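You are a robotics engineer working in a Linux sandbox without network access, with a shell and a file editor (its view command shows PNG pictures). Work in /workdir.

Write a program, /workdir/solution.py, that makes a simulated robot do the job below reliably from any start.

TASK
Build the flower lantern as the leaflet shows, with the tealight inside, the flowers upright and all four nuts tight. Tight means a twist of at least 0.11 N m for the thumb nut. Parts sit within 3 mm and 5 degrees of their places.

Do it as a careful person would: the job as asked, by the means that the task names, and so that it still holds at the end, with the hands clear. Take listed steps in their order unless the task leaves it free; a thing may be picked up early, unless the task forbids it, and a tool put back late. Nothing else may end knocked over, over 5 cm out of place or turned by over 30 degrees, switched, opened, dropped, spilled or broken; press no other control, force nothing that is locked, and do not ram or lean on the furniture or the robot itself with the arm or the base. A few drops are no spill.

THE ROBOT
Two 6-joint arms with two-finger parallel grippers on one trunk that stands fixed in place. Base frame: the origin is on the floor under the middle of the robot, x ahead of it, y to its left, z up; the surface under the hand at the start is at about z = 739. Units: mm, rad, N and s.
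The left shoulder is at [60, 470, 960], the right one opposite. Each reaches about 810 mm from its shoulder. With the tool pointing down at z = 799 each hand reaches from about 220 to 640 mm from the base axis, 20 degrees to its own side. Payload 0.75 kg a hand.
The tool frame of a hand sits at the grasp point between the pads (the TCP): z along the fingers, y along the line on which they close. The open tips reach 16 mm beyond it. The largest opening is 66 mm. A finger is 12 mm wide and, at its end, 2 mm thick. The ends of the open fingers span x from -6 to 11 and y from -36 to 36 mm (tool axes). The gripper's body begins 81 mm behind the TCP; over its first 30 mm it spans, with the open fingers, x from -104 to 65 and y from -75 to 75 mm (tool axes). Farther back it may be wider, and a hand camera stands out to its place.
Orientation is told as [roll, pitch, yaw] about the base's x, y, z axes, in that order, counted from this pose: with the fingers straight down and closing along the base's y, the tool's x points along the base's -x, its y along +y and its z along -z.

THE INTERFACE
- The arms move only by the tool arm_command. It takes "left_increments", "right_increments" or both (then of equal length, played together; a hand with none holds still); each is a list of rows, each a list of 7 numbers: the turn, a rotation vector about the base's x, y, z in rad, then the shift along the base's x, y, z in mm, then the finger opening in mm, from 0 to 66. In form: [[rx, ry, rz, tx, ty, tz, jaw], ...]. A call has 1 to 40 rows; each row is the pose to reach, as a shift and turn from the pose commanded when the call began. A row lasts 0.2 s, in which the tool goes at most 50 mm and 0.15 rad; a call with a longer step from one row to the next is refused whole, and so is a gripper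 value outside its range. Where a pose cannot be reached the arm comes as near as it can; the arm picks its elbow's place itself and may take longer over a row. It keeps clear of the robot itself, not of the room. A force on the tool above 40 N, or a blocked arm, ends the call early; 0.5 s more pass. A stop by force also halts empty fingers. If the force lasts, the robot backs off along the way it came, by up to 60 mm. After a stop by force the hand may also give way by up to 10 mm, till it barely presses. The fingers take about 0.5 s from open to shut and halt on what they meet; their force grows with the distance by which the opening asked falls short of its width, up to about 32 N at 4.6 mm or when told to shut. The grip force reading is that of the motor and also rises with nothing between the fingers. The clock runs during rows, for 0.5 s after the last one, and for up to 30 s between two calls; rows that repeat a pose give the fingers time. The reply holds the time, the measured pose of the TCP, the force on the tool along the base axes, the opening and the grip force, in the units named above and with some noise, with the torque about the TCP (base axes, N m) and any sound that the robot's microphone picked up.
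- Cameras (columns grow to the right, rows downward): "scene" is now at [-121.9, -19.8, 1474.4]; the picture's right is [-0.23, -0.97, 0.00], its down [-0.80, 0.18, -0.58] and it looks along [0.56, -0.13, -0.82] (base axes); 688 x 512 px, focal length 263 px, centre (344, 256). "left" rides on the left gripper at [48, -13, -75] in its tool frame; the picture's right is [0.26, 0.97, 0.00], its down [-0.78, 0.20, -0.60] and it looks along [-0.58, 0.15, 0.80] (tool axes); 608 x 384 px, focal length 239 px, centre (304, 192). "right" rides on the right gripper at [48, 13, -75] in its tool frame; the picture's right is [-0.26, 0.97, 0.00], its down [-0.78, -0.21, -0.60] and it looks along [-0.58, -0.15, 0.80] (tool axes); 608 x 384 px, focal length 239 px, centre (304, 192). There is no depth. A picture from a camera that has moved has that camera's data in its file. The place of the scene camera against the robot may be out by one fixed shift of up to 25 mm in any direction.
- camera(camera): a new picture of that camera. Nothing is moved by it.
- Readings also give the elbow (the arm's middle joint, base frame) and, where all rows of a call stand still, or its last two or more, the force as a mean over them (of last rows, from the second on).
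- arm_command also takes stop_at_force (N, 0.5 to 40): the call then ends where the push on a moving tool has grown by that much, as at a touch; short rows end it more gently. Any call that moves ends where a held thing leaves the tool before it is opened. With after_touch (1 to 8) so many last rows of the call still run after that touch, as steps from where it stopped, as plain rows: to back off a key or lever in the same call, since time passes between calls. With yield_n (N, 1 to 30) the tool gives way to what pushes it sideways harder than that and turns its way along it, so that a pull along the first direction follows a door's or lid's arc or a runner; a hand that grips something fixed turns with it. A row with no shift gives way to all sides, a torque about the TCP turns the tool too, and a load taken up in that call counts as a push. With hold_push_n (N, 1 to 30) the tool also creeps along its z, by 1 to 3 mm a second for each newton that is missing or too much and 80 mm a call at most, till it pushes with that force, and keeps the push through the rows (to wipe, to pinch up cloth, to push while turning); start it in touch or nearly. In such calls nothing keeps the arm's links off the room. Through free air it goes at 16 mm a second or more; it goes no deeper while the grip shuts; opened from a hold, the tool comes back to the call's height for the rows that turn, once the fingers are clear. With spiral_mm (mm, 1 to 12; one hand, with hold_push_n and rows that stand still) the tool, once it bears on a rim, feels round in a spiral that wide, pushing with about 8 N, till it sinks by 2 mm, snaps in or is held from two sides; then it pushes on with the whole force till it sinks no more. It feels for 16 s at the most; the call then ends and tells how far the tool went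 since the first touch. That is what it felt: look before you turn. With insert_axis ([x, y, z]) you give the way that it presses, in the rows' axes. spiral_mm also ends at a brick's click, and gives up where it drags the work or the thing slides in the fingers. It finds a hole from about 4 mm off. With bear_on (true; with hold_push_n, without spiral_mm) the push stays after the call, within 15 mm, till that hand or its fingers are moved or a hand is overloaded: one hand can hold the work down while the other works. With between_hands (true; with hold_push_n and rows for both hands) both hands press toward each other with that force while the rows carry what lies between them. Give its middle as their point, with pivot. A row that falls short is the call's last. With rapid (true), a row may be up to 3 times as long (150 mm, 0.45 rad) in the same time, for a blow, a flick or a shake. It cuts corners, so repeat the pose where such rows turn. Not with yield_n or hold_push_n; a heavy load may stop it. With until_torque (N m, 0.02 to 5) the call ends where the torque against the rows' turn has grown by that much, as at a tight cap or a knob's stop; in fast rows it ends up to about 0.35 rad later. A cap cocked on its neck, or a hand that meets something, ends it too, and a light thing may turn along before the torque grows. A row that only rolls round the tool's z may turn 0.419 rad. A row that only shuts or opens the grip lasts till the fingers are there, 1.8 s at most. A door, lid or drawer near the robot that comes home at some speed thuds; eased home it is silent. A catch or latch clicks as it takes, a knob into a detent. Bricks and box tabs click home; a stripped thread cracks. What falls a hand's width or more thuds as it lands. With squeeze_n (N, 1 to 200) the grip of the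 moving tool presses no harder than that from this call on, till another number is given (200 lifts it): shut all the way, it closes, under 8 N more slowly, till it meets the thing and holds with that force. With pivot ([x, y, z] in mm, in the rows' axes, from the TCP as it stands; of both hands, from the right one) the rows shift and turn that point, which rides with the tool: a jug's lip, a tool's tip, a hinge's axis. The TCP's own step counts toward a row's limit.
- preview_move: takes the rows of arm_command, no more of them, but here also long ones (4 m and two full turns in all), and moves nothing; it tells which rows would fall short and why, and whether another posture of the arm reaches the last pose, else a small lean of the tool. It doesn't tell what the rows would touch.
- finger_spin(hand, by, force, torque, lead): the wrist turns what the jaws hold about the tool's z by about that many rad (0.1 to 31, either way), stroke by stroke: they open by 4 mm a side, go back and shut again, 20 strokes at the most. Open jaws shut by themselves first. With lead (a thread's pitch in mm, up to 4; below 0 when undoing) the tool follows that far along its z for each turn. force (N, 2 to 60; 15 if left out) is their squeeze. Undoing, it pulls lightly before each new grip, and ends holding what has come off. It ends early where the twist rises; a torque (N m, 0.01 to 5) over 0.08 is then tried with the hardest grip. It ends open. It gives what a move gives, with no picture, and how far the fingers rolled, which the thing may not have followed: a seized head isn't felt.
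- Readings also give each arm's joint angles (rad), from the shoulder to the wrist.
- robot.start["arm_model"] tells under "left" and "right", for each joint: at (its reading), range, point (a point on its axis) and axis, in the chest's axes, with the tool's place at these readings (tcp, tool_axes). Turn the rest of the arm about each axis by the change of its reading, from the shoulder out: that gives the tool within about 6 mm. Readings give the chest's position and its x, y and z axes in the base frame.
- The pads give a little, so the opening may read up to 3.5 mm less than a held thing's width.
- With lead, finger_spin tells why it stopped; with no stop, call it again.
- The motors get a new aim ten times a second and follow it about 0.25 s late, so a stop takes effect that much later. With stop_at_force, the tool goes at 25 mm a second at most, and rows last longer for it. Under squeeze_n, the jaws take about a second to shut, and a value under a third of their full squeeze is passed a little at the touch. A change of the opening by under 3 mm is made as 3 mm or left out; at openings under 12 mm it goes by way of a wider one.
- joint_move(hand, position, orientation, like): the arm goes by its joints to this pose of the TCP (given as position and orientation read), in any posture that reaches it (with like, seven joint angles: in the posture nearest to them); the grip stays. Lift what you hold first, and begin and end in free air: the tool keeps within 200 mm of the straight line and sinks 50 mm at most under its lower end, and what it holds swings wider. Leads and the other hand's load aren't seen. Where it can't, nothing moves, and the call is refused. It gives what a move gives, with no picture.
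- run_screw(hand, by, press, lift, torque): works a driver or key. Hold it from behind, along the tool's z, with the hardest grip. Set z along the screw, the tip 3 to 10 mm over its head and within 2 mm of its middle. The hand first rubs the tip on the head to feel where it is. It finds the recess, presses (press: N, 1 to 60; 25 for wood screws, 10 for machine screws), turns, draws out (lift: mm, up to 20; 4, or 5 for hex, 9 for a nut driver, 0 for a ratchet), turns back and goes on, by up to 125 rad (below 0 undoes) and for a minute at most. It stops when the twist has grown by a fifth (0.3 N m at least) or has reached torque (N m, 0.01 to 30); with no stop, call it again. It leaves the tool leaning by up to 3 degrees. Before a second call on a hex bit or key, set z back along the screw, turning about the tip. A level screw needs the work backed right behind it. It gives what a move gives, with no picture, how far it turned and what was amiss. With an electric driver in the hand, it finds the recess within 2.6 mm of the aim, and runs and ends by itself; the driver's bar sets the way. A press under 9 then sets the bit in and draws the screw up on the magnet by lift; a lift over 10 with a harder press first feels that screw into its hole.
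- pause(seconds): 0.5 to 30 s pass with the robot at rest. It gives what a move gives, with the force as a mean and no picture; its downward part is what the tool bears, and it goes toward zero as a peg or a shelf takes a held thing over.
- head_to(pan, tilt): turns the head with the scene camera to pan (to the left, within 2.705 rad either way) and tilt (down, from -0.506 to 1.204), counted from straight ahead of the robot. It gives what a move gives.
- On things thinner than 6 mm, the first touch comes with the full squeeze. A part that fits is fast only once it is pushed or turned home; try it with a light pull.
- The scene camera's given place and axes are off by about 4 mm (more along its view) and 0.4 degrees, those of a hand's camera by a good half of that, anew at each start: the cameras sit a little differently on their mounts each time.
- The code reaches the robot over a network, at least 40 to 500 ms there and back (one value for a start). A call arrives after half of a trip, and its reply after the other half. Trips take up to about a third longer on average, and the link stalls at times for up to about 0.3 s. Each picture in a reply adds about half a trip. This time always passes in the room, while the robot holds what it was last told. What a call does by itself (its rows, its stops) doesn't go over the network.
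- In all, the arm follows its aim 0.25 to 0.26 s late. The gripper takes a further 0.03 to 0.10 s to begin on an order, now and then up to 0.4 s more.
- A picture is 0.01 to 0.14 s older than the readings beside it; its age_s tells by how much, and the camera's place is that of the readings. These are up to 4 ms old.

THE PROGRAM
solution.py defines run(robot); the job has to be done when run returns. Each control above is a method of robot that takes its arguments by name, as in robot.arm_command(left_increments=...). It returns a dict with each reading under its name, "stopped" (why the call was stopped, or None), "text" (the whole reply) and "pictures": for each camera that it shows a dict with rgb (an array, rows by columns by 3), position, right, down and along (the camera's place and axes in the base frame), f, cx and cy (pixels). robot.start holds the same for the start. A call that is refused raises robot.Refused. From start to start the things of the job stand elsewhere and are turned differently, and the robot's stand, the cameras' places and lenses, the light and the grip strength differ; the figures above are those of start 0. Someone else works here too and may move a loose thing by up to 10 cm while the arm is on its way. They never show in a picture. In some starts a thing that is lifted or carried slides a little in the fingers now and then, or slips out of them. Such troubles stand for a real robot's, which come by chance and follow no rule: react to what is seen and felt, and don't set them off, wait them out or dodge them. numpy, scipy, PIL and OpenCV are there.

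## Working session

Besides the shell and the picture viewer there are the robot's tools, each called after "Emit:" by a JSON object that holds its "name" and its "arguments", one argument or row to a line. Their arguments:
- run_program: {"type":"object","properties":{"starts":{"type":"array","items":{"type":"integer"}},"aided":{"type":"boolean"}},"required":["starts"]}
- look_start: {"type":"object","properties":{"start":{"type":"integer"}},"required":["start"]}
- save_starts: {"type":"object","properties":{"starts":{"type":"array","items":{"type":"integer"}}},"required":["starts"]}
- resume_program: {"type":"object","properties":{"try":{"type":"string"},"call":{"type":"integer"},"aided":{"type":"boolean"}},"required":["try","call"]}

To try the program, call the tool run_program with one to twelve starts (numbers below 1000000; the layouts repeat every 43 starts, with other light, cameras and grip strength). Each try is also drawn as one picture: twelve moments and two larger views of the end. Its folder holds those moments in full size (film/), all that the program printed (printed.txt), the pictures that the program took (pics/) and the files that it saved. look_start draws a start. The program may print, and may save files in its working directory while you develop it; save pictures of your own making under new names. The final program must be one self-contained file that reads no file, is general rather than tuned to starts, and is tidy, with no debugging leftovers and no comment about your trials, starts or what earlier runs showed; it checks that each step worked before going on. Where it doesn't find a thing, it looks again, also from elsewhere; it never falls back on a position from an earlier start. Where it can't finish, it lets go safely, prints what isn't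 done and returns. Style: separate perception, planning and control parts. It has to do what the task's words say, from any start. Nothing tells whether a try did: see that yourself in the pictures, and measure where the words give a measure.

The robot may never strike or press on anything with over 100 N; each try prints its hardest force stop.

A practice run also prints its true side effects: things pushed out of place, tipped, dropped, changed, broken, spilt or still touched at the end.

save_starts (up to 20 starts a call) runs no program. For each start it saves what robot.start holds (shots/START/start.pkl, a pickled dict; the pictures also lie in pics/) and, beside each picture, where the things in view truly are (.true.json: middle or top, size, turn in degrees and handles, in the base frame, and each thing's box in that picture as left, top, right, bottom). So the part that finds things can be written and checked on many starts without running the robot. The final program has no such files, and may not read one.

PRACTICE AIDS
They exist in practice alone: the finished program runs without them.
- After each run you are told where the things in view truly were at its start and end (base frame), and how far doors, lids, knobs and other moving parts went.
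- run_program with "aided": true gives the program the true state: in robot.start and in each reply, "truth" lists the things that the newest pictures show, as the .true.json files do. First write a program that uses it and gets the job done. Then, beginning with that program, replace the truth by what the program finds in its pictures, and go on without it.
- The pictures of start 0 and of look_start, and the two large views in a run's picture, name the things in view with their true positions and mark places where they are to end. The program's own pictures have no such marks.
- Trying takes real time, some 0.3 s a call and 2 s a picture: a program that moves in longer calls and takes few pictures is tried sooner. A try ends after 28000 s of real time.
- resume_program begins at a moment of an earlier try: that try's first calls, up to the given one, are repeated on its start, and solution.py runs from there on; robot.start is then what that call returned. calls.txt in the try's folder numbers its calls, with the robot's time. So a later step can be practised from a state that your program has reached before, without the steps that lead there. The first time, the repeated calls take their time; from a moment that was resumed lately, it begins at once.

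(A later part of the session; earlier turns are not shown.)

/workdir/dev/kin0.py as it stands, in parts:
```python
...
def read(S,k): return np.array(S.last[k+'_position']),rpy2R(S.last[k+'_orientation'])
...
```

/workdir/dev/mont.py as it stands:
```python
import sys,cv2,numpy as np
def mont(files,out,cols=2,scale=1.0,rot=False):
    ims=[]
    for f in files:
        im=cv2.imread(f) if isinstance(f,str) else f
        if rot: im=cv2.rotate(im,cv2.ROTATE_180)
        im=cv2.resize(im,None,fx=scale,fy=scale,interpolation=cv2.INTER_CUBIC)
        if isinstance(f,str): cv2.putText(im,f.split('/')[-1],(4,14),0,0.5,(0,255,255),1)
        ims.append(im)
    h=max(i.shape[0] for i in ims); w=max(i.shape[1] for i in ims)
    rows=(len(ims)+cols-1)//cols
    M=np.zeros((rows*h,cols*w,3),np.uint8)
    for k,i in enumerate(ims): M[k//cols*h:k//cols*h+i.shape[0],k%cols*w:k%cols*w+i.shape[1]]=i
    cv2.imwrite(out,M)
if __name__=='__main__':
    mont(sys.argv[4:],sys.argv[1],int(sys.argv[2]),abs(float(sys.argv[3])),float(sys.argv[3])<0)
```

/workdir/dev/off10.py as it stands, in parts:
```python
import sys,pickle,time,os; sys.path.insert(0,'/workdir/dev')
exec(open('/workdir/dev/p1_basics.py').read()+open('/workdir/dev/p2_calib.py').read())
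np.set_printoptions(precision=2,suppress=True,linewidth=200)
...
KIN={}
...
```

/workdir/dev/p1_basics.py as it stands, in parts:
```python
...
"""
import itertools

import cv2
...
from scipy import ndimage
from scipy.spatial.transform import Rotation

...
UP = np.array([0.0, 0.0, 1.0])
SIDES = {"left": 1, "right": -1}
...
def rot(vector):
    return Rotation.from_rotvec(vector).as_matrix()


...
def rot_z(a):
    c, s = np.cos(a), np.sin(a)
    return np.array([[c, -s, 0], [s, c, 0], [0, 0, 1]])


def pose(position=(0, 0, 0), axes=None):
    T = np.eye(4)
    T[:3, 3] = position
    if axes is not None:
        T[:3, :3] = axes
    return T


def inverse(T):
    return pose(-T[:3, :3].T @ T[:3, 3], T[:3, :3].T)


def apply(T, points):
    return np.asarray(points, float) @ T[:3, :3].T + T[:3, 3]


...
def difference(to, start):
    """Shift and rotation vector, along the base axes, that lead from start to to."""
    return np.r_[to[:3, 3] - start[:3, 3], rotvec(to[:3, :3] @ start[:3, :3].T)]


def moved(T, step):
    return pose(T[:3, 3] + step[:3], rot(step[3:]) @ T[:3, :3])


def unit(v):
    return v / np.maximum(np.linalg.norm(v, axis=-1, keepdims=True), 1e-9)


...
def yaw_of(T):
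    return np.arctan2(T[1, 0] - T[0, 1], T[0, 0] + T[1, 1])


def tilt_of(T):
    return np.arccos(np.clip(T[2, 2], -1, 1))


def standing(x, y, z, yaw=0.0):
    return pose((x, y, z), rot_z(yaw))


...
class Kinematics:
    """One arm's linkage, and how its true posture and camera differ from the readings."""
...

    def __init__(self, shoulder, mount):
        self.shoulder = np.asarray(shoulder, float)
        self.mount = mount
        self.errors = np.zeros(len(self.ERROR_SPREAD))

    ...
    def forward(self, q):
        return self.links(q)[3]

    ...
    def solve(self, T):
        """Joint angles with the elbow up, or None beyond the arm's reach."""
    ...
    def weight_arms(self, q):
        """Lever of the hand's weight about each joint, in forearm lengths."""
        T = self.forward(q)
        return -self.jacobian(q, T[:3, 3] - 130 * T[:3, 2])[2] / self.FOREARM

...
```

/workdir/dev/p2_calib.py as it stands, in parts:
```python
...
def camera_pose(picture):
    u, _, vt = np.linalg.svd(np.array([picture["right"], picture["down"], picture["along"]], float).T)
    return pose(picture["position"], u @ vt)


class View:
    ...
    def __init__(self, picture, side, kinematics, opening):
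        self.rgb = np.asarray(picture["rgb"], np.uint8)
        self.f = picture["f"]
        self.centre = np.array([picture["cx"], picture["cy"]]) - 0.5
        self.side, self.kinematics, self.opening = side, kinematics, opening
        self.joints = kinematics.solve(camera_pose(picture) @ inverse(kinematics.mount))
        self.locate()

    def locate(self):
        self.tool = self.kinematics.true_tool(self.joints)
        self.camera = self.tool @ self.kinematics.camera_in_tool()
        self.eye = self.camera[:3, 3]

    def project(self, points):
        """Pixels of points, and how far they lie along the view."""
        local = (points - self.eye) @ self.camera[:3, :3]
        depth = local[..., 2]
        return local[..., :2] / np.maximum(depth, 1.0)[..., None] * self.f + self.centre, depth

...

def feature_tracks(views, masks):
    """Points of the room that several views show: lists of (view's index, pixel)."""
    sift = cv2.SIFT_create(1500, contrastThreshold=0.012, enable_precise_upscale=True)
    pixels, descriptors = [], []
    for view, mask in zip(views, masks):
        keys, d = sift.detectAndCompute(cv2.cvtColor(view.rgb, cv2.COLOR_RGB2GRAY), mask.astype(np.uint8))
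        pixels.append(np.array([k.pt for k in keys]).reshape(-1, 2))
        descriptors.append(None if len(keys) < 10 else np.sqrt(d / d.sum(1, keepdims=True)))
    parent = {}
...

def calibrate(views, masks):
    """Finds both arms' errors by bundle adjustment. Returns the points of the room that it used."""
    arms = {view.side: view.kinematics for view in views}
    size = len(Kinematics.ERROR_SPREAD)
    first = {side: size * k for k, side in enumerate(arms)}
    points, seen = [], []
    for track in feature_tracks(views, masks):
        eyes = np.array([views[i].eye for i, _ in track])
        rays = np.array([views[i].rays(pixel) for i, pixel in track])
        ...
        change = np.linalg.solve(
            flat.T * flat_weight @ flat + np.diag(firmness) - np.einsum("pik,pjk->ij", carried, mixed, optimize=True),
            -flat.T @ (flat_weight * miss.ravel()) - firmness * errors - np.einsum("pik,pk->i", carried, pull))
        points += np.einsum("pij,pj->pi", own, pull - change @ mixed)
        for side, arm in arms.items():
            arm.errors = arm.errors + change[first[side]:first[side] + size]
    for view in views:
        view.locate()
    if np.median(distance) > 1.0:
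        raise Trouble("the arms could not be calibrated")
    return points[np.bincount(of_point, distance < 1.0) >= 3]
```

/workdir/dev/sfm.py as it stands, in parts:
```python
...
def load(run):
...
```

View /tmp/a.png

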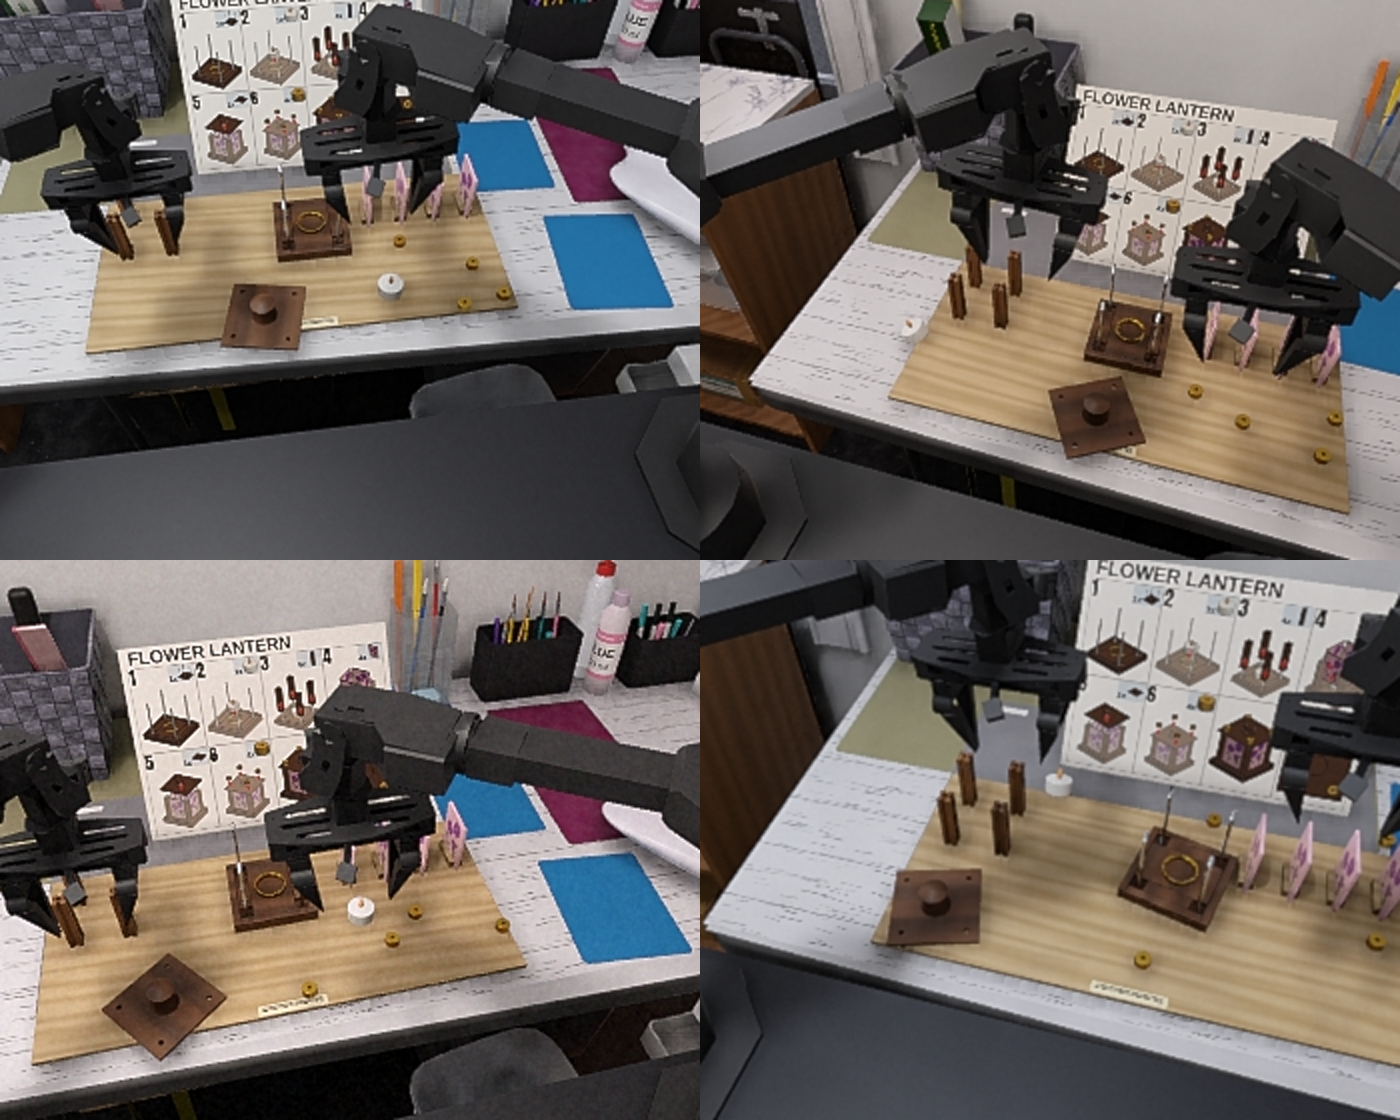

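```bash
cd /workdir
cat > dev/p2_shapes.py <<'E'


# ======================================================================================
# The shapes of the kit's parts and of the gripper
# ======================================================================================

COLOURS = ("brown", "pink", "gold", "white", "tan", "any")


def convex(corners):
    """The planes of the convex body round the corners; inside, plane @ (x, y, z, 1) < 0."""
    return np.unique(ConvexHull(corners).equations.round(6), axis=0)


def box(xs, ys, zs):
    return np.array(list(itertools.product(xs, ys, zs)), float)


def ring_directions(count):
    angles = np.arange(count) * 2 * np.pi / count
    return np.c_[np.cos(angles), np.sin(angles), np.zeros(count)]


def outside_by(planes, points):
    return (points @ planes[:, :3].T + planes[:, 3]).max(-1)


def line(a, b, spacing):
    count = max(1, round(np.linalg.norm(np.subtract(b, a)) / spacing))
    return np.add(a, (np.arange(count)[:, None] + 0.5) / count * np.subtract(b, a))


class Shape:
    """A rigid thing made of blocks and drums; its origin is the middle of its underside."""

    def __init__(self, name, colour, spacing, turns):
        self.name, self.colour, self.spacing = name, colour, spacing
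        self.turns = turns          # how many turns about z leave it the same; 0 for a round thing
        self.solids, self.drums = [], []
        self.edges = np.zeros((0, 13))  # point, direction, the normals of the two faces, colour
        self.skin = np.zeros((0, 3))

    def add_edge(self, points, direction, face, other_face, colour=None):
        columns = np.broadcast_arrays(points, direction, face, other_face)
        index = np.full((len(points), 1), COLOURS.index(colour or self.colour))
        self.edges = np.vstack([self.edges, np.hstack([*columns, index])])

    def block(self, size, foot=(0, 0, 0)):
        half, axes = np.array(size) / 2, np.eye(3)
        middle = foot + UP * half
        self.solids.append(convex(middle + half * box(*[(-1, 1)] * 3)))
        for i, s, t in itertools.product(range(3), (-1, 1), (-1, 1)):
            along, face, other = axes[i], s * axes[i - 1], t * axes[i - 2]
            ends = [middle + half * (face + other + end * along) for end in (-1, 1)]
            self.add_edge(line(*ends, self.spacing), along, face, other)
        ticks = [np.linspace(-h, h, int(h / 2.5) + 2) for h in half]
        points = box(*ticks)
        self.skin = np.vstack([self.skin, middle + points[(abs(points) == half).any(1)]])
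        return self

    def circle(self, radius, middle, face, outward=1, colour=None):
        out = ring_directions(max(12, round(2 * np.pi * radius / min(self.spacing, 2.0))))
        self.add_edge(middle + radius * out, np.cross(UP, out), face, outward * out if outward else face, colour)
        return self

    def drum(self, radius, height, foot=(0, 0, 0), colour=None, rims=True, solid=True):
        foot, out = np.array(foot, float), ring_directions(16)
        ends = foot, foot + UP * height
        if solid:
            self.solids.append(convex(np.vstack([end + radius * out for end in ends])))
        if rims:
            self.circle(radius, ends[0], -UP, colour=colour).circle(radius, ends[1], UP, colour=colour)
        self.drums.append((line(*ends, self.spacing), radius, COLOURS.index(colour or self.colour)))
        out = ring_directions(int(radius * 1.3) + 3)
        levels = np.linspace(*ends, int(height / 4) + 2)
        self.skin = np.vstack([self.skin, (levels[:, None] + radius * out).reshape(-1, 3)])
        return self

    def square(self, side, middle):
        for out in ring_directions(4):
            along = np.cross(UP, out)
            ends = [middle + side / 2 * (out + end * along) for end in (-1, 1)]
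            self.add_edge(line(*ends, self.spacing), along, UP, UP)
        return self

    def finish(self):
        """Leaves out the edges at which its pieces join."""
        points, across = self.edges[:, :3], 0.2 * (self.edges[:, 6:9] - self.edges[:, 9:12])
        joined = np.zeros(len(points), bool)
        for planes, sign in itertools.product(self.solids, (-1, 1)):
            joined |= outside_by(planes, points + sign * across) < -0.01
        self.edges = self.edges[~joined]
        low, high = self.skin.min(0), self.skin.max(0)
        self.height, self.middle = high[2], (low + high) / 2
        self.radius = np.linalg.norm(self.skin[:, :2], axis=1).max()
        self.bound = np.linalg.norm(self.skin - self.middle, axis=1).max()
        return self

    def outline(self, eye):
        """The edges that face the eye: points, directions, outward directions (zero within
        the outline) and colours."""
        e = self.edges
        facing = [((eye - e[:, :3]) * e[:, k:k + 3]).sum(1) > 0 for k in (6, 9)]
        outward = (e[:, 6:9] + e[:, 9:12]) * (facing[0] != facing[1])[:, None]
        rows = [np.hstack([e[:, :6], outward, e[:, 12:]])[facing[0] | facing[1]]]
        for middles, radius, colour in self.drums:
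            toward = (eye - middles[0]) * [1, 1, 0]
            if np.linalg.norm(toward) > 1.5 * radius:
                for sign in (-1, 1):
                    out = rot_z(sign * np.arccos(radius / np.linalg.norm(toward))) @ unit(toward)
                    rows.append(np.hstack([middles + radius * out, np.tile([*UP, *out, colour], (len(middles), 1))]))
        rows = np.vstack(rows)
        return rows[:, :3], rows[:, 3:6], rows[:, 6:9], rows[:, 9].astype(int)

    def hides(self, points, eye):
        """Which points the shape hides from the eye, both in its own frame."""
        hidden = np.zeros(len(points), bool)
        ways = eye - points
        nearest = np.clip(((self.middle - points) * ways).sum(1) / (ways ** 2).sum(1), 0, 1)
        near = np.linalg.norm(points + nearest[:, None] * ways - self.middle, axis=1) < self.bound
        if near.any():
            for planes in self.solids:
                rate = ways[near] @ planes[:, :3].T + 1e-9
                meets = -(points[near] @ planes[:, :3].T + planes[:, 3] + 0.3) / rate
                enters = np.where(rate < 0, meets, 0).max(1, initial=0)
                hidden[near] |= enters < np.where(rate > 0, meets, 1).min(1, initial=1)
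        return hidden


ROD_PLACES = 40.0 * np.array([[1, 1, 0], [-1, 1, 0], [-1, -1, 0], [1, -1, 0]])
BASE_TOP, POCKET_FLOOR, RING_TOP, ROD_TOP = 20.0, 15.0, 26.0, 119.0
POST_WIDTH, POST_HEIGHT = 18.0, 92.0
PANE_WIDTH, PANE_THICKNESS, PANE_HEIGHT = 68.0, 4.0, 85.0
ROOF_PLATE, KNOB_RADIUS = 6.0, 18.0
NUT_RADIUS, NUT_HEIGHT = 9.75, 12.0
TEALIGHT_RADIUS, TEALIGHT_HEIGHT = 19.0, 18.0
BOARD_SIZE = np.array([300.0, 640.0, 11.0])


def base_shape():
    shape = Shape("base", "brown", 3.0, 4).block((120, 120, BASE_TOP))
    shape.drum(22, RING_TOP - BASE_TOP, UP * BASE_TOP, "gold", solid=False).circle(20, UP * RING_TOP, UP, -1, "gold")
    for place in ROD_PLACES:
        shape.square(19.2, place + UP * BASE_TOP)
        shape.drum(2.5, ROD_TOP - 12 - BASE_TOP, place + UP * BASE_TOP, "any", rims=False)
        shape.drum(2.5, 12, place + UP * (ROD_TOP - 12), "any")
    return shape.finish()


def post_shape():
    shape = Shape("post", "brown", 2.0, 4).block((11, 11, POST_HEIGHT))
    for place in ROD_PLACES:
        shape.block((6.2, 6.2, POST_HEIGHT), np.sign(place) * (POST_WIDTH - 6.2) / 2)
    return shape.circle(3.1, UP * POST_HEIGHT, UP, 0).circle(3.1, 0 * UP, -UP, 0).finish()


def roof_shape():
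    shape = Shape("roof", "brown", 3.0, 4).block((112, 112, ROOF_PLATE))
    for place in ROD_PLACES:
        shape.circle(3.5, place + UP * ROOF_PLATE, UP, 0, "any")
    return shape.drum(KNOB_RADIUS, 28, UP * ROOF_PLATE).drum(12, 8, UP * 34, rims=False).finish()


def nut_shape():
    shape = Shape("nut", "gold", 1.5, 0).drum(NUT_RADIUS, NUT_HEIGHT)
    return shape.circle(2.65, UP * NUT_HEIGHT, UP, 0, "any").circle(2.65, 0 * UP, -UP, 0, "any").finish()


def tealight_shape():
    shape = Shape("tealight", "white", 2.0, 0).drum(TEALIGHT_RADIUS, TEALIGHT_HEIGHT)
    return shape.drum(3.5, 12, UP * (TEALIGHT_HEIGHT + 3), "gold", rims=False).finish()


BASE, POST, ROOF, NUT, TEALIGHT = base_shape(), post_shape(), roof_shape(), nut_shape(), tealight_shape()
PANE = Shape("pane", "pink", 2.0, 2).block((PANE_WIDTH, PANE_THICKNESS, PANE_HEIGHT)).finish()
BOARD = Shape("board", "tan", 8.0, 2).block(BOARD_SIZE).finish()

# Cuts through a finger: z, the two ends in x, and its inner and outer face from the pad's plane.
FINGER_CUTS = ((16, -1, 6, 0, 2), (0, -8, 11, 1, 11), (-20, -16, 17, 2, 19), (-48, -29, 27, 5, 24), (-75, -22, 22, 5, 24))
FINGERTIP = 16.0
FULL_OPENING = 66.0


def finger_corners(opening, sign):
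    return np.vstack([box((x0, x1), sign * (opening / 2 + np.array([inner, outer])), (z,))
                      for z, x0, x1, inner, outer in FINGER_CUTS])
E
python3 - <<'E'
s=open('/workdir/dev/p1_basics.py').read()
s=s.replace("from scipy.spatial.transform import Rotation","from scipy.spatial import ConvexHull\nfrom scipy.spatial.transform import Rotation")
open('/workdir/dev/p1_basics.py','w').write(s)
s=open('/workdir/dev/p2_calib.py').read()
s=s.replace('''        self.joints = kinematics.solve(camera_pose(picture) @ inverse(kinematics.mount))
        self.locate()
''','''        self.joints = kinematics.solve(camera_pose(picture) @ inverse(kinematics.mount))
        self.balance = np.ones(3)
        self.locate()
''')
s=s.replace('''def feature_tracks(''','''    def uncovered(self, margin=5):
        """The pixels that the hand's own fingers leave free."""
        mask = np.ones(self.rgb.shape[:2], np.uint8)
        for sign in (-1, 1):
            pixels, depth = self.project(apply(self.tool, finger_corners(self.opening, sign)))
            cv2.fillConvexPoly(mask, cv2.convexHull(pixels[depth > 8].round().astype(np.int32)), 0)
        return cv2.erode(mask, np.ones((2 * margin + 1,) * 2), borderValue=0)

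    def tints(self):
        """Logarithms of red over green and of green over blue, and the brightness."""
        r, g, b = (cv2.GaussianBlur(self.rgb, (0, 0), 0.6).astype(np.float32) * self.balance + 4).transpose(2, 0, 1)
        return np.log(r / g), np.log(g / b), (r + g + b) / 3

    @functools.cached_property
    def colours(self):
        """How well each pixel fits each of COLOURS, from 0 to 255."""
        warm, yellow, bright = self.tints()
        red = warm - 0.55 * yellow
        above = lambda value, level, soft: np.clip(0.5 + (value - level) / soft, 0, 1)
        maps = (above(red, 0.10, 0.08) * above(yellow, 0.03, 0.08) * above(-bright, -175, 30),
                above(red, 0.13, 0.08) * above(-yellow, -0.07, 0.08) * above(bright, 45, 20),
                above(yellow, 0.80, 0.20) * above(-red, 0.04, 0.10),
                above(-np.hypot(warm, yellow), -0.2, 0.1) * above(bright, 90, 40),
                above(-abs(red), -0.09, 0.06) * above(-abs(yellow - 0.47), -0.24, 0.08) * above(bright, 60, 20),
                np.ones_like(red))
        return (255 * np.array(maps)).astype(np.uint8)

    @functools.cached_property
    def free(self):
        return self.uncovered()


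def feature_tracks(''').replace("\n\n\n    def uncovered","\n\n    def uncovered")
open('/workdir/dev/p3_calib.py','w').write(s)
s=open('/workdir/dev/p1_basics.py').read().replace("import itertools\n","import functools\nimport itertools\n")
open('/workdir/dev/p1_basics.py','w').write(s)
E
rm dev/p2_calib.py
cat > dev/p4_fit.py <<'E'


# ======================================================================================
# Perception: fitting a shape to the edges in pictures
# ======================================================================================

def spread_of(shift, turn):
    """Covariance of a pose from the deviations along and about the three axes."""
    return np.diag(np.r_[np.broadcast_to(shift, 3), np.broadcast_to(turn, 3)] ** 2.0)


def carried(spread, lever):
    """The covariance of a pose whose origin lies by lever from that of the given one."""
    transfer = np.eye(6)
    transfer[:3, 3:] = np.cross(np.eye(3), lever).T
    return transfer @ spread @ transfer.T


class Fit:
    """A fitted pose and its covariance; support is the share of the expected edges that was
    found, and seen is their length in pixels."""

    def __init__(self, T, spread, support=0.0, seen=0.0):
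        self.pose, self.spread, self.support, self.seen = T, spread, support, seen


def sample(image, pixels, interpolation=cv2.INTER_LINEAR):
    pixels = pixels.astype(np.float32)
    return cv2.remap(image, pixels[..., 0], pixels[..., 1], interpolation, borderMode=cv2.BORDER_REPLICATE)


def expected_edges(shape, T, view, others, held):
    """Where the view should show edges of the shape at T (in the tool's frame if it is held):
    pixels, normals, colours, whether they are outline, lengths, and slopes by a step of T."""
    frame = view.tool if held else np.eye(4)
    world = frame @ T
    eye = apply(inverse(world), view.eye)
    points, along, outward, colours = shape.outline(eye)
    pixels, depth = view.project(apply(world, points))
    keep = (depth > 30) & (sample(view.free, pixels[None], cv2.INTER_NEAREST)[0] > 0)
    keep[keep] = ~shape.hides(points[keep], eye)
    for other in others:
        if keep.any():
            into = inverse(other.pose)
            keep[keep] = ~other.shape.hides(apply(into @ world, points[keep]), apply(into, view.eye))
    points, along, outward, colours, pixels, depth = (a[keep] for a in (points, along, outward, colours, pixels, depth))
    way = view.project(apply(world, points + along))[0] - pixels
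    normals = unit(way) @ [[0, 1], [-1, 0]]
    aside = ((view.project(apply(world, points + outward))[0] - pixels) * normals).sum(1)
    normals[aside < 0] *= -1
    slant = -(normals * (pixels - view.centre)).sum(1) / view.f
    by_shift = np.c_[normals, slant] * (view.f / depth)[:, None] @ view.camera[:3, :3].T @ frame[:3, :3]
    slopes = np.c_[by_shift, np.cross(points @ T[:3, :3].T, by_shift)]
    return pixels, normals, colours, outward.any(1), np.linalg.norm(way, axis=1) * shape.spacing, slopes


def edges_across(view, pixels, normals, colours, is_outline, reach, count):
    """Offsets and strengths of the likeliest edges along each normal."""
    offsets = np.arange(-reach - 1.5, reach + 1.6, 0.5)
    places = pixels[:, None] + offsets[:, None] * normals[:, None]
    along = (normals @ [[0, 1], [-1, 0]])[:, None]
    image = view.rgb.astype(np.float32)
    profile = sum(sample(image, places + k * along, cv2.INTER_CUBIC) for k in (-0.9, 0, 0.9)) / 3
    change = np.linalg.norm(profile[:, 2:] - profile[:, :-2], axis=2)
    own = np.zeros(places.shape[:2])
    for colour in np.unique(colours):
        own[colours == colour] = sample(view.colours[colour], places[colours == colour]) / 255
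    before, here, after = change[:, 1:-3], change[:, 2:-2], change[:, 3:-1]
    contrast = here / (profile[:, 3:-3].mean(2) + 25)
    inner, outer = own[:, :-6], own[:, 6:]
    plain = (colours == COLOURS.index("any"))[:, None]
    suits = np.where(is_outline[:, None], inner * (1 - 0.5 * outer * ~plain), 0.6 * np.maximum(inner, outer))
    strengths = contrast ** 2 / (contrast ** 2 + 0.15 ** 2) * (0.1 + 0.9 * suits) * ((here >= before) & (here > after))
    strengths *= sample(view.free, places[:, 3:-3], cv2.INTER_NEAREST)
    peaks = offsets[3:-3] + 0.25 * (before - after) / np.minimum(before - 2 * here + after, -1e-6)
    best = np.argsort(-strengths, axis=1)[:, :count]
    return np.take_along_axis(peaks, best, 1), np.take_along_axis(strengths, best, 1)


def fit_shape(shape, guess, spread, views, others=(), held=False):
    """The pose near the guess at which the shape's edges lie best on those in the views.

    A seventh unknown, by how many pixels outlines seem too wide, is fitted along.
    """
    prior = np.zeros((7, 7))
    prior[:6, :6], prior[6, 6] = spread + 1e-10 * np.eye(6), 0.2 ** 2
    firmness, T = np.linalg.inv(prior), guess
    for wide in (True, False, False):
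        rows = []
        for view in views:
            pixels, normals, colours, is_outline, lengths, slopes = expected_edges(shape, T, view, others, held)
            if len(pixels) >= 8:
                doubt = np.sqrt(np.percentile((slopes @ spread * slopes).sum(1), 90))
                reach = np.clip(round(2.5 * doubt), 3, 28) if wide else 3
                lengths = np.minimum(lengths, 3.0)
                rows.append((np.c_[slopes, is_outline], lengths, lengths / max(6.0, lengths.sum() / 80), np.full(len(pixels), reach),
                             *edges_across(view, pixels, normals, colours, is_outline, reach, 5 if wide else 3)))
        if not rows:
            return Fit(guess, spread)
        slopes, lengths, weights, reach, peaks, strengths = (np.concatenate(column) for column in zip(*rows))
        back = np.r_[difference(guess, T), 0]
        steps, blurs = np.zeros((1, 7)), (0.9, 0.7, 0.6, 0.6)

        def matches(blur):
            misses = peaks.astype(np.float32) - (steps @ slopes.T).astype(np.float32)[..., None]
            return strengths.astype(np.float32) * np.exp(-0.5 * np.minimum((misses / np.float32(blur)) ** 2, 50))

        def best(blur, count):
            gain = np.log1p(matches(blur).max(2) / 0.2) @ weights
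            return steps[np.argsort(0.5 * ((steps - back) @ firmness * (steps - back)).sum(1) - gain)[:count]]

        if wide:
            blur = max(1.0, np.median(reach) / 6)
            draws = np.random.default_rng(0).normal(size=(int(np.clip(4e5 / len(peaks), 60, 40 * np.median(reach))), 7))
            steps = np.vstack([steps, 1.2 * draws @ np.linalg.cholesky(prior).T])
            steps, blurs = best(blur, 10), np.geomspace(blur, 0.7, 8)
        for blur in blurs:
            shares = matches(blur)
            shares = shares / (shares.sum(2, keepdims=True) + 0.15) * (weights / (0.6 * blur) ** 2)[:, None]
            normal = (slopes.T * shares.sum(2)[:, None]) @ slopes + firmness
            steps = np.linalg.solve(normal, ((shares * peaks).sum(2) @ slopes + firmness @ back)[..., None])[..., 0]
        steps = best(0.7, 1)
        T = moved(T, steps[0, :6])
    found = np.minimum(matches(0.8)[0].max(1) / 0.4, 1)
    return Fit(T, np.linalg.inv(normal[0])[:6, :6], found @ lengths / lengths.sum(), lengths.sum())
E
cat > dev/lib.py <<'E'
# dev helper: exec all parts
import glob,sys,os,pickle,time
sys.path.insert(0,'/workdir/dev')
for _f in sorted(glob.glob('/workdir/dev/p[0-9]*.py')): exec(compile(open(_f).read(),_f,'exec'))
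from mont import mont
np.set_printoptions(precision=2,suppress=True,linewidth=200)
class Thing:
    def __init__(s,shape,T): s.shape=shape; s.pose=T
def show(view,shape,T,others=(),held=False,size=450,r=None,gamma=0.7,more=()):
    px=expected_edges(shape,T,view,others,held)[0]
    W=view.tool@T if held else T
    if len(px): c=(px.min(0)+px.max(0))/2; r=r or (px.max(0)-px.min(0)).max()/2+12
    else: c=view.project(W[:3,3])[0]; r=r or 80
    s=size/2/r; M=np.array([[s,0,size/2-c[0]*s],[0,s,size/2-c[1]*s]])
    im=cv2.warpAffine(view.rgb[...,::-1].copy(),M,(size,size),flags=cv2.INTER_CUBIC); im=((im/255.)**gamma*255).astype(np.uint8)
    for pts,col in [(px,(0,255,0))]+[(expected_edges(a,b,view,(),h)[0],(255,255,0)) for a,b,h in more]:
        for p in pts: cv2.circle(im,tuple(int(round(a*16)) for a in (p-c)*s+size/2),14,col,-1,cv2.LINE_AA,4)
    return im
def txt(T): return "(%.2f %.2f %.2f yaw %.2f tilt %.2f)"%(*T[:3,3],np.degrees(yaw_of(T)),np.degrees(tilt_of(T)))
E
sed -i "s#^exec(open('/workdir/dev/p1_basics.py').*#exec(open('/workdir/dev/lib.py').read())#" dev/off10.py
export OMP_NUM_THREADS=1 OPENBLAS_NUM_THREADS=1; cat > /tmp/x.py <<'E'
__name__='x'; exec(open('/workdir/dev/off10.py').read())
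C=[v for v in V if v.tag=='close']
r=np.radians
ims=[]
for sh,g,idx in [(POST,standing(400,183,750),range(0,4)),(ROOF,standing(302,166,750,r(-19)),range(4,8)),(NUT,standing(337,-199,750),range(8,12)),(PANE,standing(445,-196,750),range(12,16)),(BASE,standing(307,-18,750,r(-99)),range(16,20)),(TEALIGHT,standing(523,37,750),range(20,22))]:
    sp=spread_of([5,5,3],[0.02,0.02,0.08])
    t=time.time(); f=fit_shape(sh,g,sp,[C[i] for i in idx]); print(sh.name,txt(f.pose),'%.2f %d'%(f.support,f.seen),np.sqrt(np.diag(f.spread))*[1,1,1,57,57,57],'%.2fs'%(time.time()-t))
    t=time.time(); f2=fit_shape(sh,g,sp,sv); print('   survey',txt(f2.pose),'%.2f %d'%(f2.support,f2.seen),'%.2fs'%(time.time()-t))
    for i in idx:
        f1=fit_shape(sh,f.pose,spread_of([2,2,.3],[0.003,0.003,0.03]),[C[i]]); print('     ',i,txt(f1.pose),'%.2f %d'%(f1.support,f1.seen))
    ims+= [show(C[i],sh,f.pose) for i in (idx[0],idx[-1])]
mont(ims,'/tmp/a.png',4)
E
python3 /tmp/x.py
```

```text
post (401.62 187.01 750.90 yaw 0.52 tilt 0.59) 0.83 1949 [0.07 0.05 0.13 0.04 0.05 0.13] 0.18s
   survey (401.37 186.85 750.48 yaw 0.57 tilt 0.60) 0.88 3553 0.32s
      0 (401.77 186.99 750.62 yaw 1.13 tilt 0.62) 0.91 540
      1 (401.61 187.35 750.45 yaw 0.56 tilt 0.58) 0.85 496
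      2 (401.90 186.82 750.54 yaw 0.11 tilt 0.71) 0.80 478
      3 (401.85 186.61 750.60 yaw 0.37 tilt 0.67) 0.84 430
roof (303.88 169.14 749.89 yaw -18.43 tilt 0.31) 0.93 2440 [0.02 0.02 0.1  0.05 0.05 0.03] 0.14s
   survey (303.28 169.14 750.05 yaw -18.44 tilt 0.65) 0.91 5764 0.22s
      4 (303.87 169.29 749.96 yaw -18.42 tilt 0.34) 0.94 619
      5 (303.80 169.06 749.93 yaw -18.45 tilt 0.37) 0.92 588
      6 (304.00 169.09 749.90 yaw -18.50 tilt 0.27) 0.94 618
      7 (303.86 169.12 749.73 yaw -18.43 tilt 0.35) 0.95 611
nut (341.60 -195.94 749.14 yaw 0.07 tilt 3.87) 0.86 854 [0.08 0.06 0.18 0.4  0.36 4.42] 0.13s
   survey (340.76 -196.45 750.94 yaw -0.01 tilt 0.30) 0.77 757 0.14s
      8 (341.80 -195.85 749.20 yaw 0.05 tilt 3.83) 0.87 209
      9 (341.44 -195.90 749.22 yaw -0.09 tilt 3.92) 0.87 216
      10 (341.63 -196.12 749.08 yaw 0.01 tilt 3.92) 0.84 216
      11 (341.37 -195.88 748.99 yaw 0.07 tilt 3.94) 0.88 209
pane (447.85 -188.94 752.09 yaw 0.78 tilt 3.26) 0.66 1496 [0.21 0.05 0.13 0.03 0.16 0.04] 0.15s
   survey (449.72 -191.53 751.71 yaw 0.65 tilt 1.87) 0.69 2373 0.13s
      12 (448.15 -189.89 752.03 yaw 0.48 tilt 2.60) 0.61 407
      13 (447.50 -189.31 752.06 yaw 0.44 tilt 2.61) 0.65 344
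      14 (447.72 -188.86 752.26 yaw 0.97 tilt 3.36) 0.79 366
      15 (447.92 -188.51 751.90 yaw 0.74 tilt 3.70) 0.74 369
base (309.63 -14.54 749.67 yaw -98.82 tilt 0.49) 0.88 5177 [0.04 0.04 0.1  0.03 0.03 0.03] 0.21s
   survey (309.43 -15.19 749.93 yaw -98.88 tilt 0.61) 0.87 12822 0.30s
      16 (309.46 -14.91 749.84 yaw -98.68 tilt 0.38) 0.88 1266
      17 (309.50 -14.75 749.54 yaw -98.66 tilt 0.38) 0.89 1122
      18 (309.69 -14.24 749.70 yaw -98.81 tilt 0.51) 0.90 1451
      19 (309.99 -14.35 749.88 yaw -99.04 tilt 0.62) 0.88 1330
tealight (524.90 42.12 754.80 yaw 0.01 tilt 0.44) 0.90 638 [0.23 0.12 0.34 0.19 0.2  4.56] 0.07s
   survey (525.36 41.47 753.67 yaw 0.00 tilt 0.63) 0.86 1401 0.16s
      20 (524.89 42.11 754.66 yaw 0.00 tilt 0.48) 0.90 294
      21 (525.03 42.08 754.71 yaw 0.01 tilt 0.40) 0.90 340
```

View /tmp/a.png

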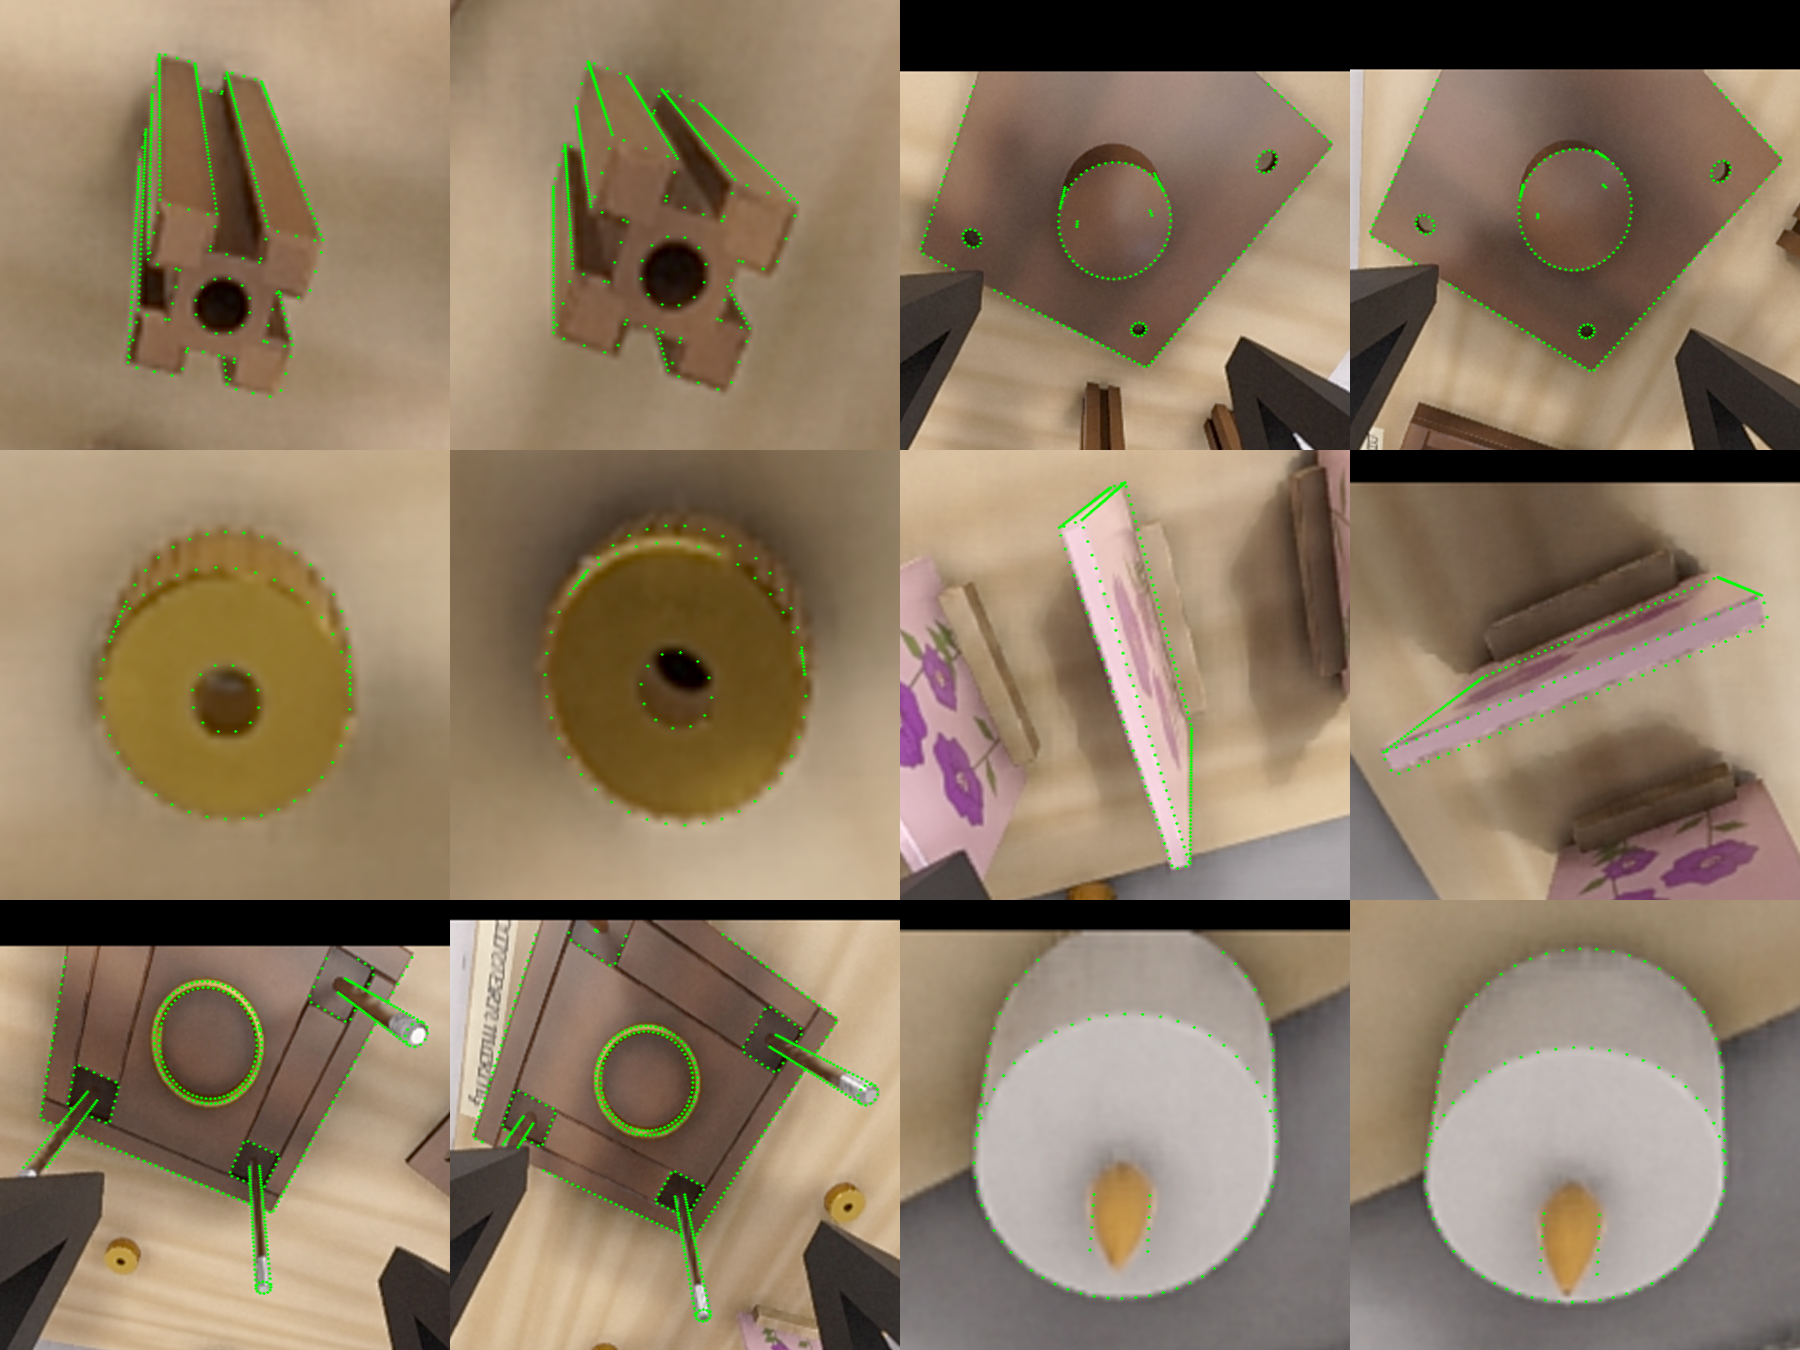

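```bash
cd /workdir; export OMP_NUM_THREADS=1 OPENBLAS_NUM_THREADS=1; cat > /tmp/x.py <<'E'
__name__='x'; exec(open('/workdir/dev/off10.py').read())
allv=[v for v in V if v.tag in('survey','close')]
if os.path.exists('/tmp/tr.pkl'): TR=pickle.load(open('/tmp/tr.pkl','rb'))
else:
    t=time.time(); TR=feature_tracks(allv,[v.free for v in allv]); print(time.time()-t); pickle.dump(TR,open('/tmp/tr.pkl','wb'))
print(len(TR))
feature_tracks=lambda a,b:TR
src=open('/workdir/dev/p3_calib.py').read(); src=src[src.index('def calibrate'):].replace("    if np.median(distance) > 1.0:","    print('  cost',(np.log1p((distance/0.6)**2)*0.6**2/0.4**2).sum().round(1),(firmness*errors**2).sum().round(1),'median',np.median(distance).round(3),len(distance),'last change',abs(change*firmness**.5).max())\n    if np.median(distance) > 1.0:")
exec(src)
base=Kinematics.ERROR_SPREAD.copy()
def true_tool(self,q,errors=None):
    e=self.errors if errors is None else errors
    self.UPPER_ARM=Kinematics.UPPER_ARM+[e[24],0,e[25]]; self.FOREARM=300+e[26]; self.HAND=199.7+e[27]
    T=self.forward(q+e[:6]+e[6:12]*self.weight_arms(q))
    del self.UPPER_ARM,self.FOREARM,self.HAND
    return pose(self.shoulder+e[18:21],rot(e[21:24]))@pose(-self.shoulder)@T
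Kinematics.true_tool=true_tool
Kinematics.camera_in_tool=lambda self,errors=None: moved(self.mount,(self.errors if errors is None else errors)[12:18])
r=np.radians
for name,ex in [('plain',[1e-4]*3+[1e-6]*3+[1e-4]*4),('shoulder',[4]*3+[1e-6]*3+[1e-4]*4),('shoulder+tilt',[4]*3+[0.005]*2+[1e-6]+[1e-4]*4),('links',[1e-4]*3+[1e-6]*3+[2]*4)]:
    Kinematics.ERROR_SPREAD=np.r_[base,ex]
    for k in KIN: KIN[k].errors=np.zeros(28)
    for v in V: v.locate()
    print(name); X=calibrate(allv,None)
    for k in KIN: print(k,(KIN[k].errors*np.r_[[1000]*12,1,1,1,[1000]*3,1,1,1,[1000]*3,1,1,1,1]).round(1).tolist())
    for sh,g in [(POST,standing(400,183,750)),(ROOF,standing(302,166,750,r(-19))),(NUT,standing(337,-199,750)),(BASE,standing(307,-18,750,r(-99))),(BOARD,standing(375,-20,739))]:
        sp=spread_of([5,5,3],[0.02,0.02,0.02])
        print('   ',sh.name,*[txt(fit_shape(sh,g,sp,[v for v in allv if v.side==s]).pose) for s in SIDES])
E
python3 /tmp/x.py
```

```text
26.230822801589966
2854
plain
  cost 7641.9 16.8 median 0.213 4630 last change 0.0008300003216059016
left [-21.3, -0.6, -2.3, 82.5, 4.5, -42.2, 0.0, -1.5, 3.3, 8.0, 8.8, 0.0, -0.1, -1.6, -1.4, -1.0, 1.0, 0.2, -0.0, -0.0, -0.0, 0.0, 0.0, -0.0, -0.0, -0.0, 0.0, -0.0]
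right [10.0, -9.9, 4.2, -1.4, -28.3, 11.6, 0.0, 1.4, -3.6, 6.8, 0.9, 0.0, -1.2, 0.2, 1.1, 2.7, 0.2, -0.1, 0.0, 0.0, 0.0, -0.0, -0.0, 0.0, 0.0, 0.0, -0.0, 0.0]
    post (401.26 186.87 750.91 yaw 1.07 tilt 0.67) (400.25 187.24 751.38 yaw 0.64 tilt 0.78)
    roof (303.21 169.14 750.55 yaw -18.47 tilt 0.46) (302.43 168.16 750.87 yaw -18.30 tilt 0.48)
    nut (339.95 -195.03 752.23 yaw 0.00 tilt 1.04) (340.88 -196.06 750.60 yaw 0.02 tilt 2.37)
    base (309.12 -14.57 750.56 yaw -99.00 tilt 0.48) (308.86 -15.61 750.85 yaw -98.76 tilt 0.60)
    board (377.11 -16.27 740.31 yaw 0.30 tilt 0.56) (377.14 -16.98 739.81 yaw 0.50 tilt 0.55)
shoulder
  cost 7632.6 15.5 median 0.215 4630 last change 0.00672436392538178
left [-20.2, -2.2, -1.6, 82.6, 4.9, -42.1, 0.0, -1.0, 3.0, 7.6, 7.0, 0.0, -0.2, -1.6, -1.5, -1.0, 1.2, 0.2, -0.2, -0.7, -0.4, 0.0, 0.0, -0.0, -0.0, -0.0, 0.0, -0.0]
right [9.3, -10.8, 4.8, -1.4, -28.2, 11.4, 0.0, 1.9, -3.4, 8.0, 0.5, 0.0, -1.3, 0.2, 1.1, 2.6, 0.4, -0.1, 0.2, 0.7, 0.4, -0.0, -0.0, 0.0, -0.0, -0.0, -0.0, 0.0]
    post (401.22 186.63 751.02 yaw 1.15 tilt 0.67) (400.56 187.36 751.42 yaw 0.73 tilt 0.75)
    roof (303.23 168.81 750.66 yaw -18.42 tilt 0.45) (302.76 168.34 750.99 yaw -18.34 tilt 0.47)
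    nut (340.36 -195.23 752.27 yaw 0.00 tilt 1.04) (340.99 -195.91 750.87 yaw 0.01 tilt 1.50)
    base (309.32 -14.83 750.64 yaw -98.95 tilt 0.46) (309.10 -15.35 751.07 yaw -98.79 tilt 0.62)
    board (377.29 -16.50 740.36 yaw 0.36 tilt 0.56) (377.33 -16.72 739.99 yaw 0.48 tilt 0.54)
shoulder+tilt
  cost 7610.2 14.2 median 0.212 4630 last change 0.0019297822217747658
left [-19.3, -5.9, -0.0, 82.8, 5.5, -42.2, 0.0, -1.0, 1.8, 2.2, 4.6, 0.0, 0.1, -1.7, -1.8, -1.2, 0.3, 0.2, -0.2, -0.9, -0.3, 1.4, 3.3, -0.0, -0.0, -0.0, 0.0, -0.0]
right [9.9, -8.8, 3.5, -1.3, -28.5, 11.3, 0.0, 1.7, -2.6, 9.8, 1.7, 0.0, -1.3, 0.2, 1.3, 2.6, 0.5, -0.1, 0.2, 0.9, 0.3, -1.0, -3.3, 0.0, -0.0, 0.0, -0.0, 0.0]
    post (401.14 186.92 751.25 yaw 1.15 tilt 0.63) (400.81 187.51 750.85 yaw 0.76 tilt 0.78)
    roof (303.07 168.99 751.01 yaw -18.35 tilt 0.42) (303.01 168.48 750.20 yaw -18.31 tilt 0.63)
    nut (340.64 -195.28 752.96 yaw 0.00 tilt 1.14) (341.46 -195.71 750.79 yaw 0.02 tilt 1.62)
    base (309.41 -14.81 751.12 yaw -98.88 tilt 0.46) (309.48 -15.24 750.63 yaw -98.77 tilt 0.75)
    board (377.39 -16.26 740.87 yaw 0.42 tilt 0.52) (377.70 -16.55 739.69 yaw 0.51 tilt 0.72)
links
  cost 7614.9 13.6 median 0.211 4630 last change 0.0015564392484387025
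left [-20.8, -4.3, -2.6, 82.5, 4.2, -42.0, 0.0, -0.1, 5.3, 9.6, 3.4, 0.0, -0.1, -1.6, -0.5, -0.8, 1.5, 0.2, -0.0, -0.0, -0.0, 0.0, 0.0, -0.0, -0.2, 0.1, 1.3, -0.7]
right [8.5, -6.8, 1.2, -1.4, -28.3, 11.4, 0.0, 1.7, -3.7, 7.7, 1.1, 0.0, -1.2, 0.2, 0.4, 2.6, 0.4, -0.1, 0.0, 0.0, 0.0, -0.0, -0.0, 0.0, -0.9, 0.6, 0.3, 0.8]
    post (401.90 186.60 750.38 yaw 1.18 tilt 0.65) (401.31 187.29 750.78 yaw 0.69 tilt 0.71)
    roof (303.73 168.81 750.09 yaw -18.44 tilt 0.43) (303.37 168.33 750.27 yaw -18.37 tilt 0.45)
    nut (340.72 -195.99 751.50 yaw 0.00 tilt 1.15) (341.36 -196.46 750.16 yaw 0.01 tilt 1.50)
    base (309.77 -15.09 750.02 yaw -98.99 tilt 0.48) (309.66 -15.51 750.04 yaw -98.85 tilt 0.30)
    board (377.82 -16.51 739.77 yaw 0.32 tilt 0.55) (377.96 -17.26 739.40 yaw 0.43 tilt 0.51)
```

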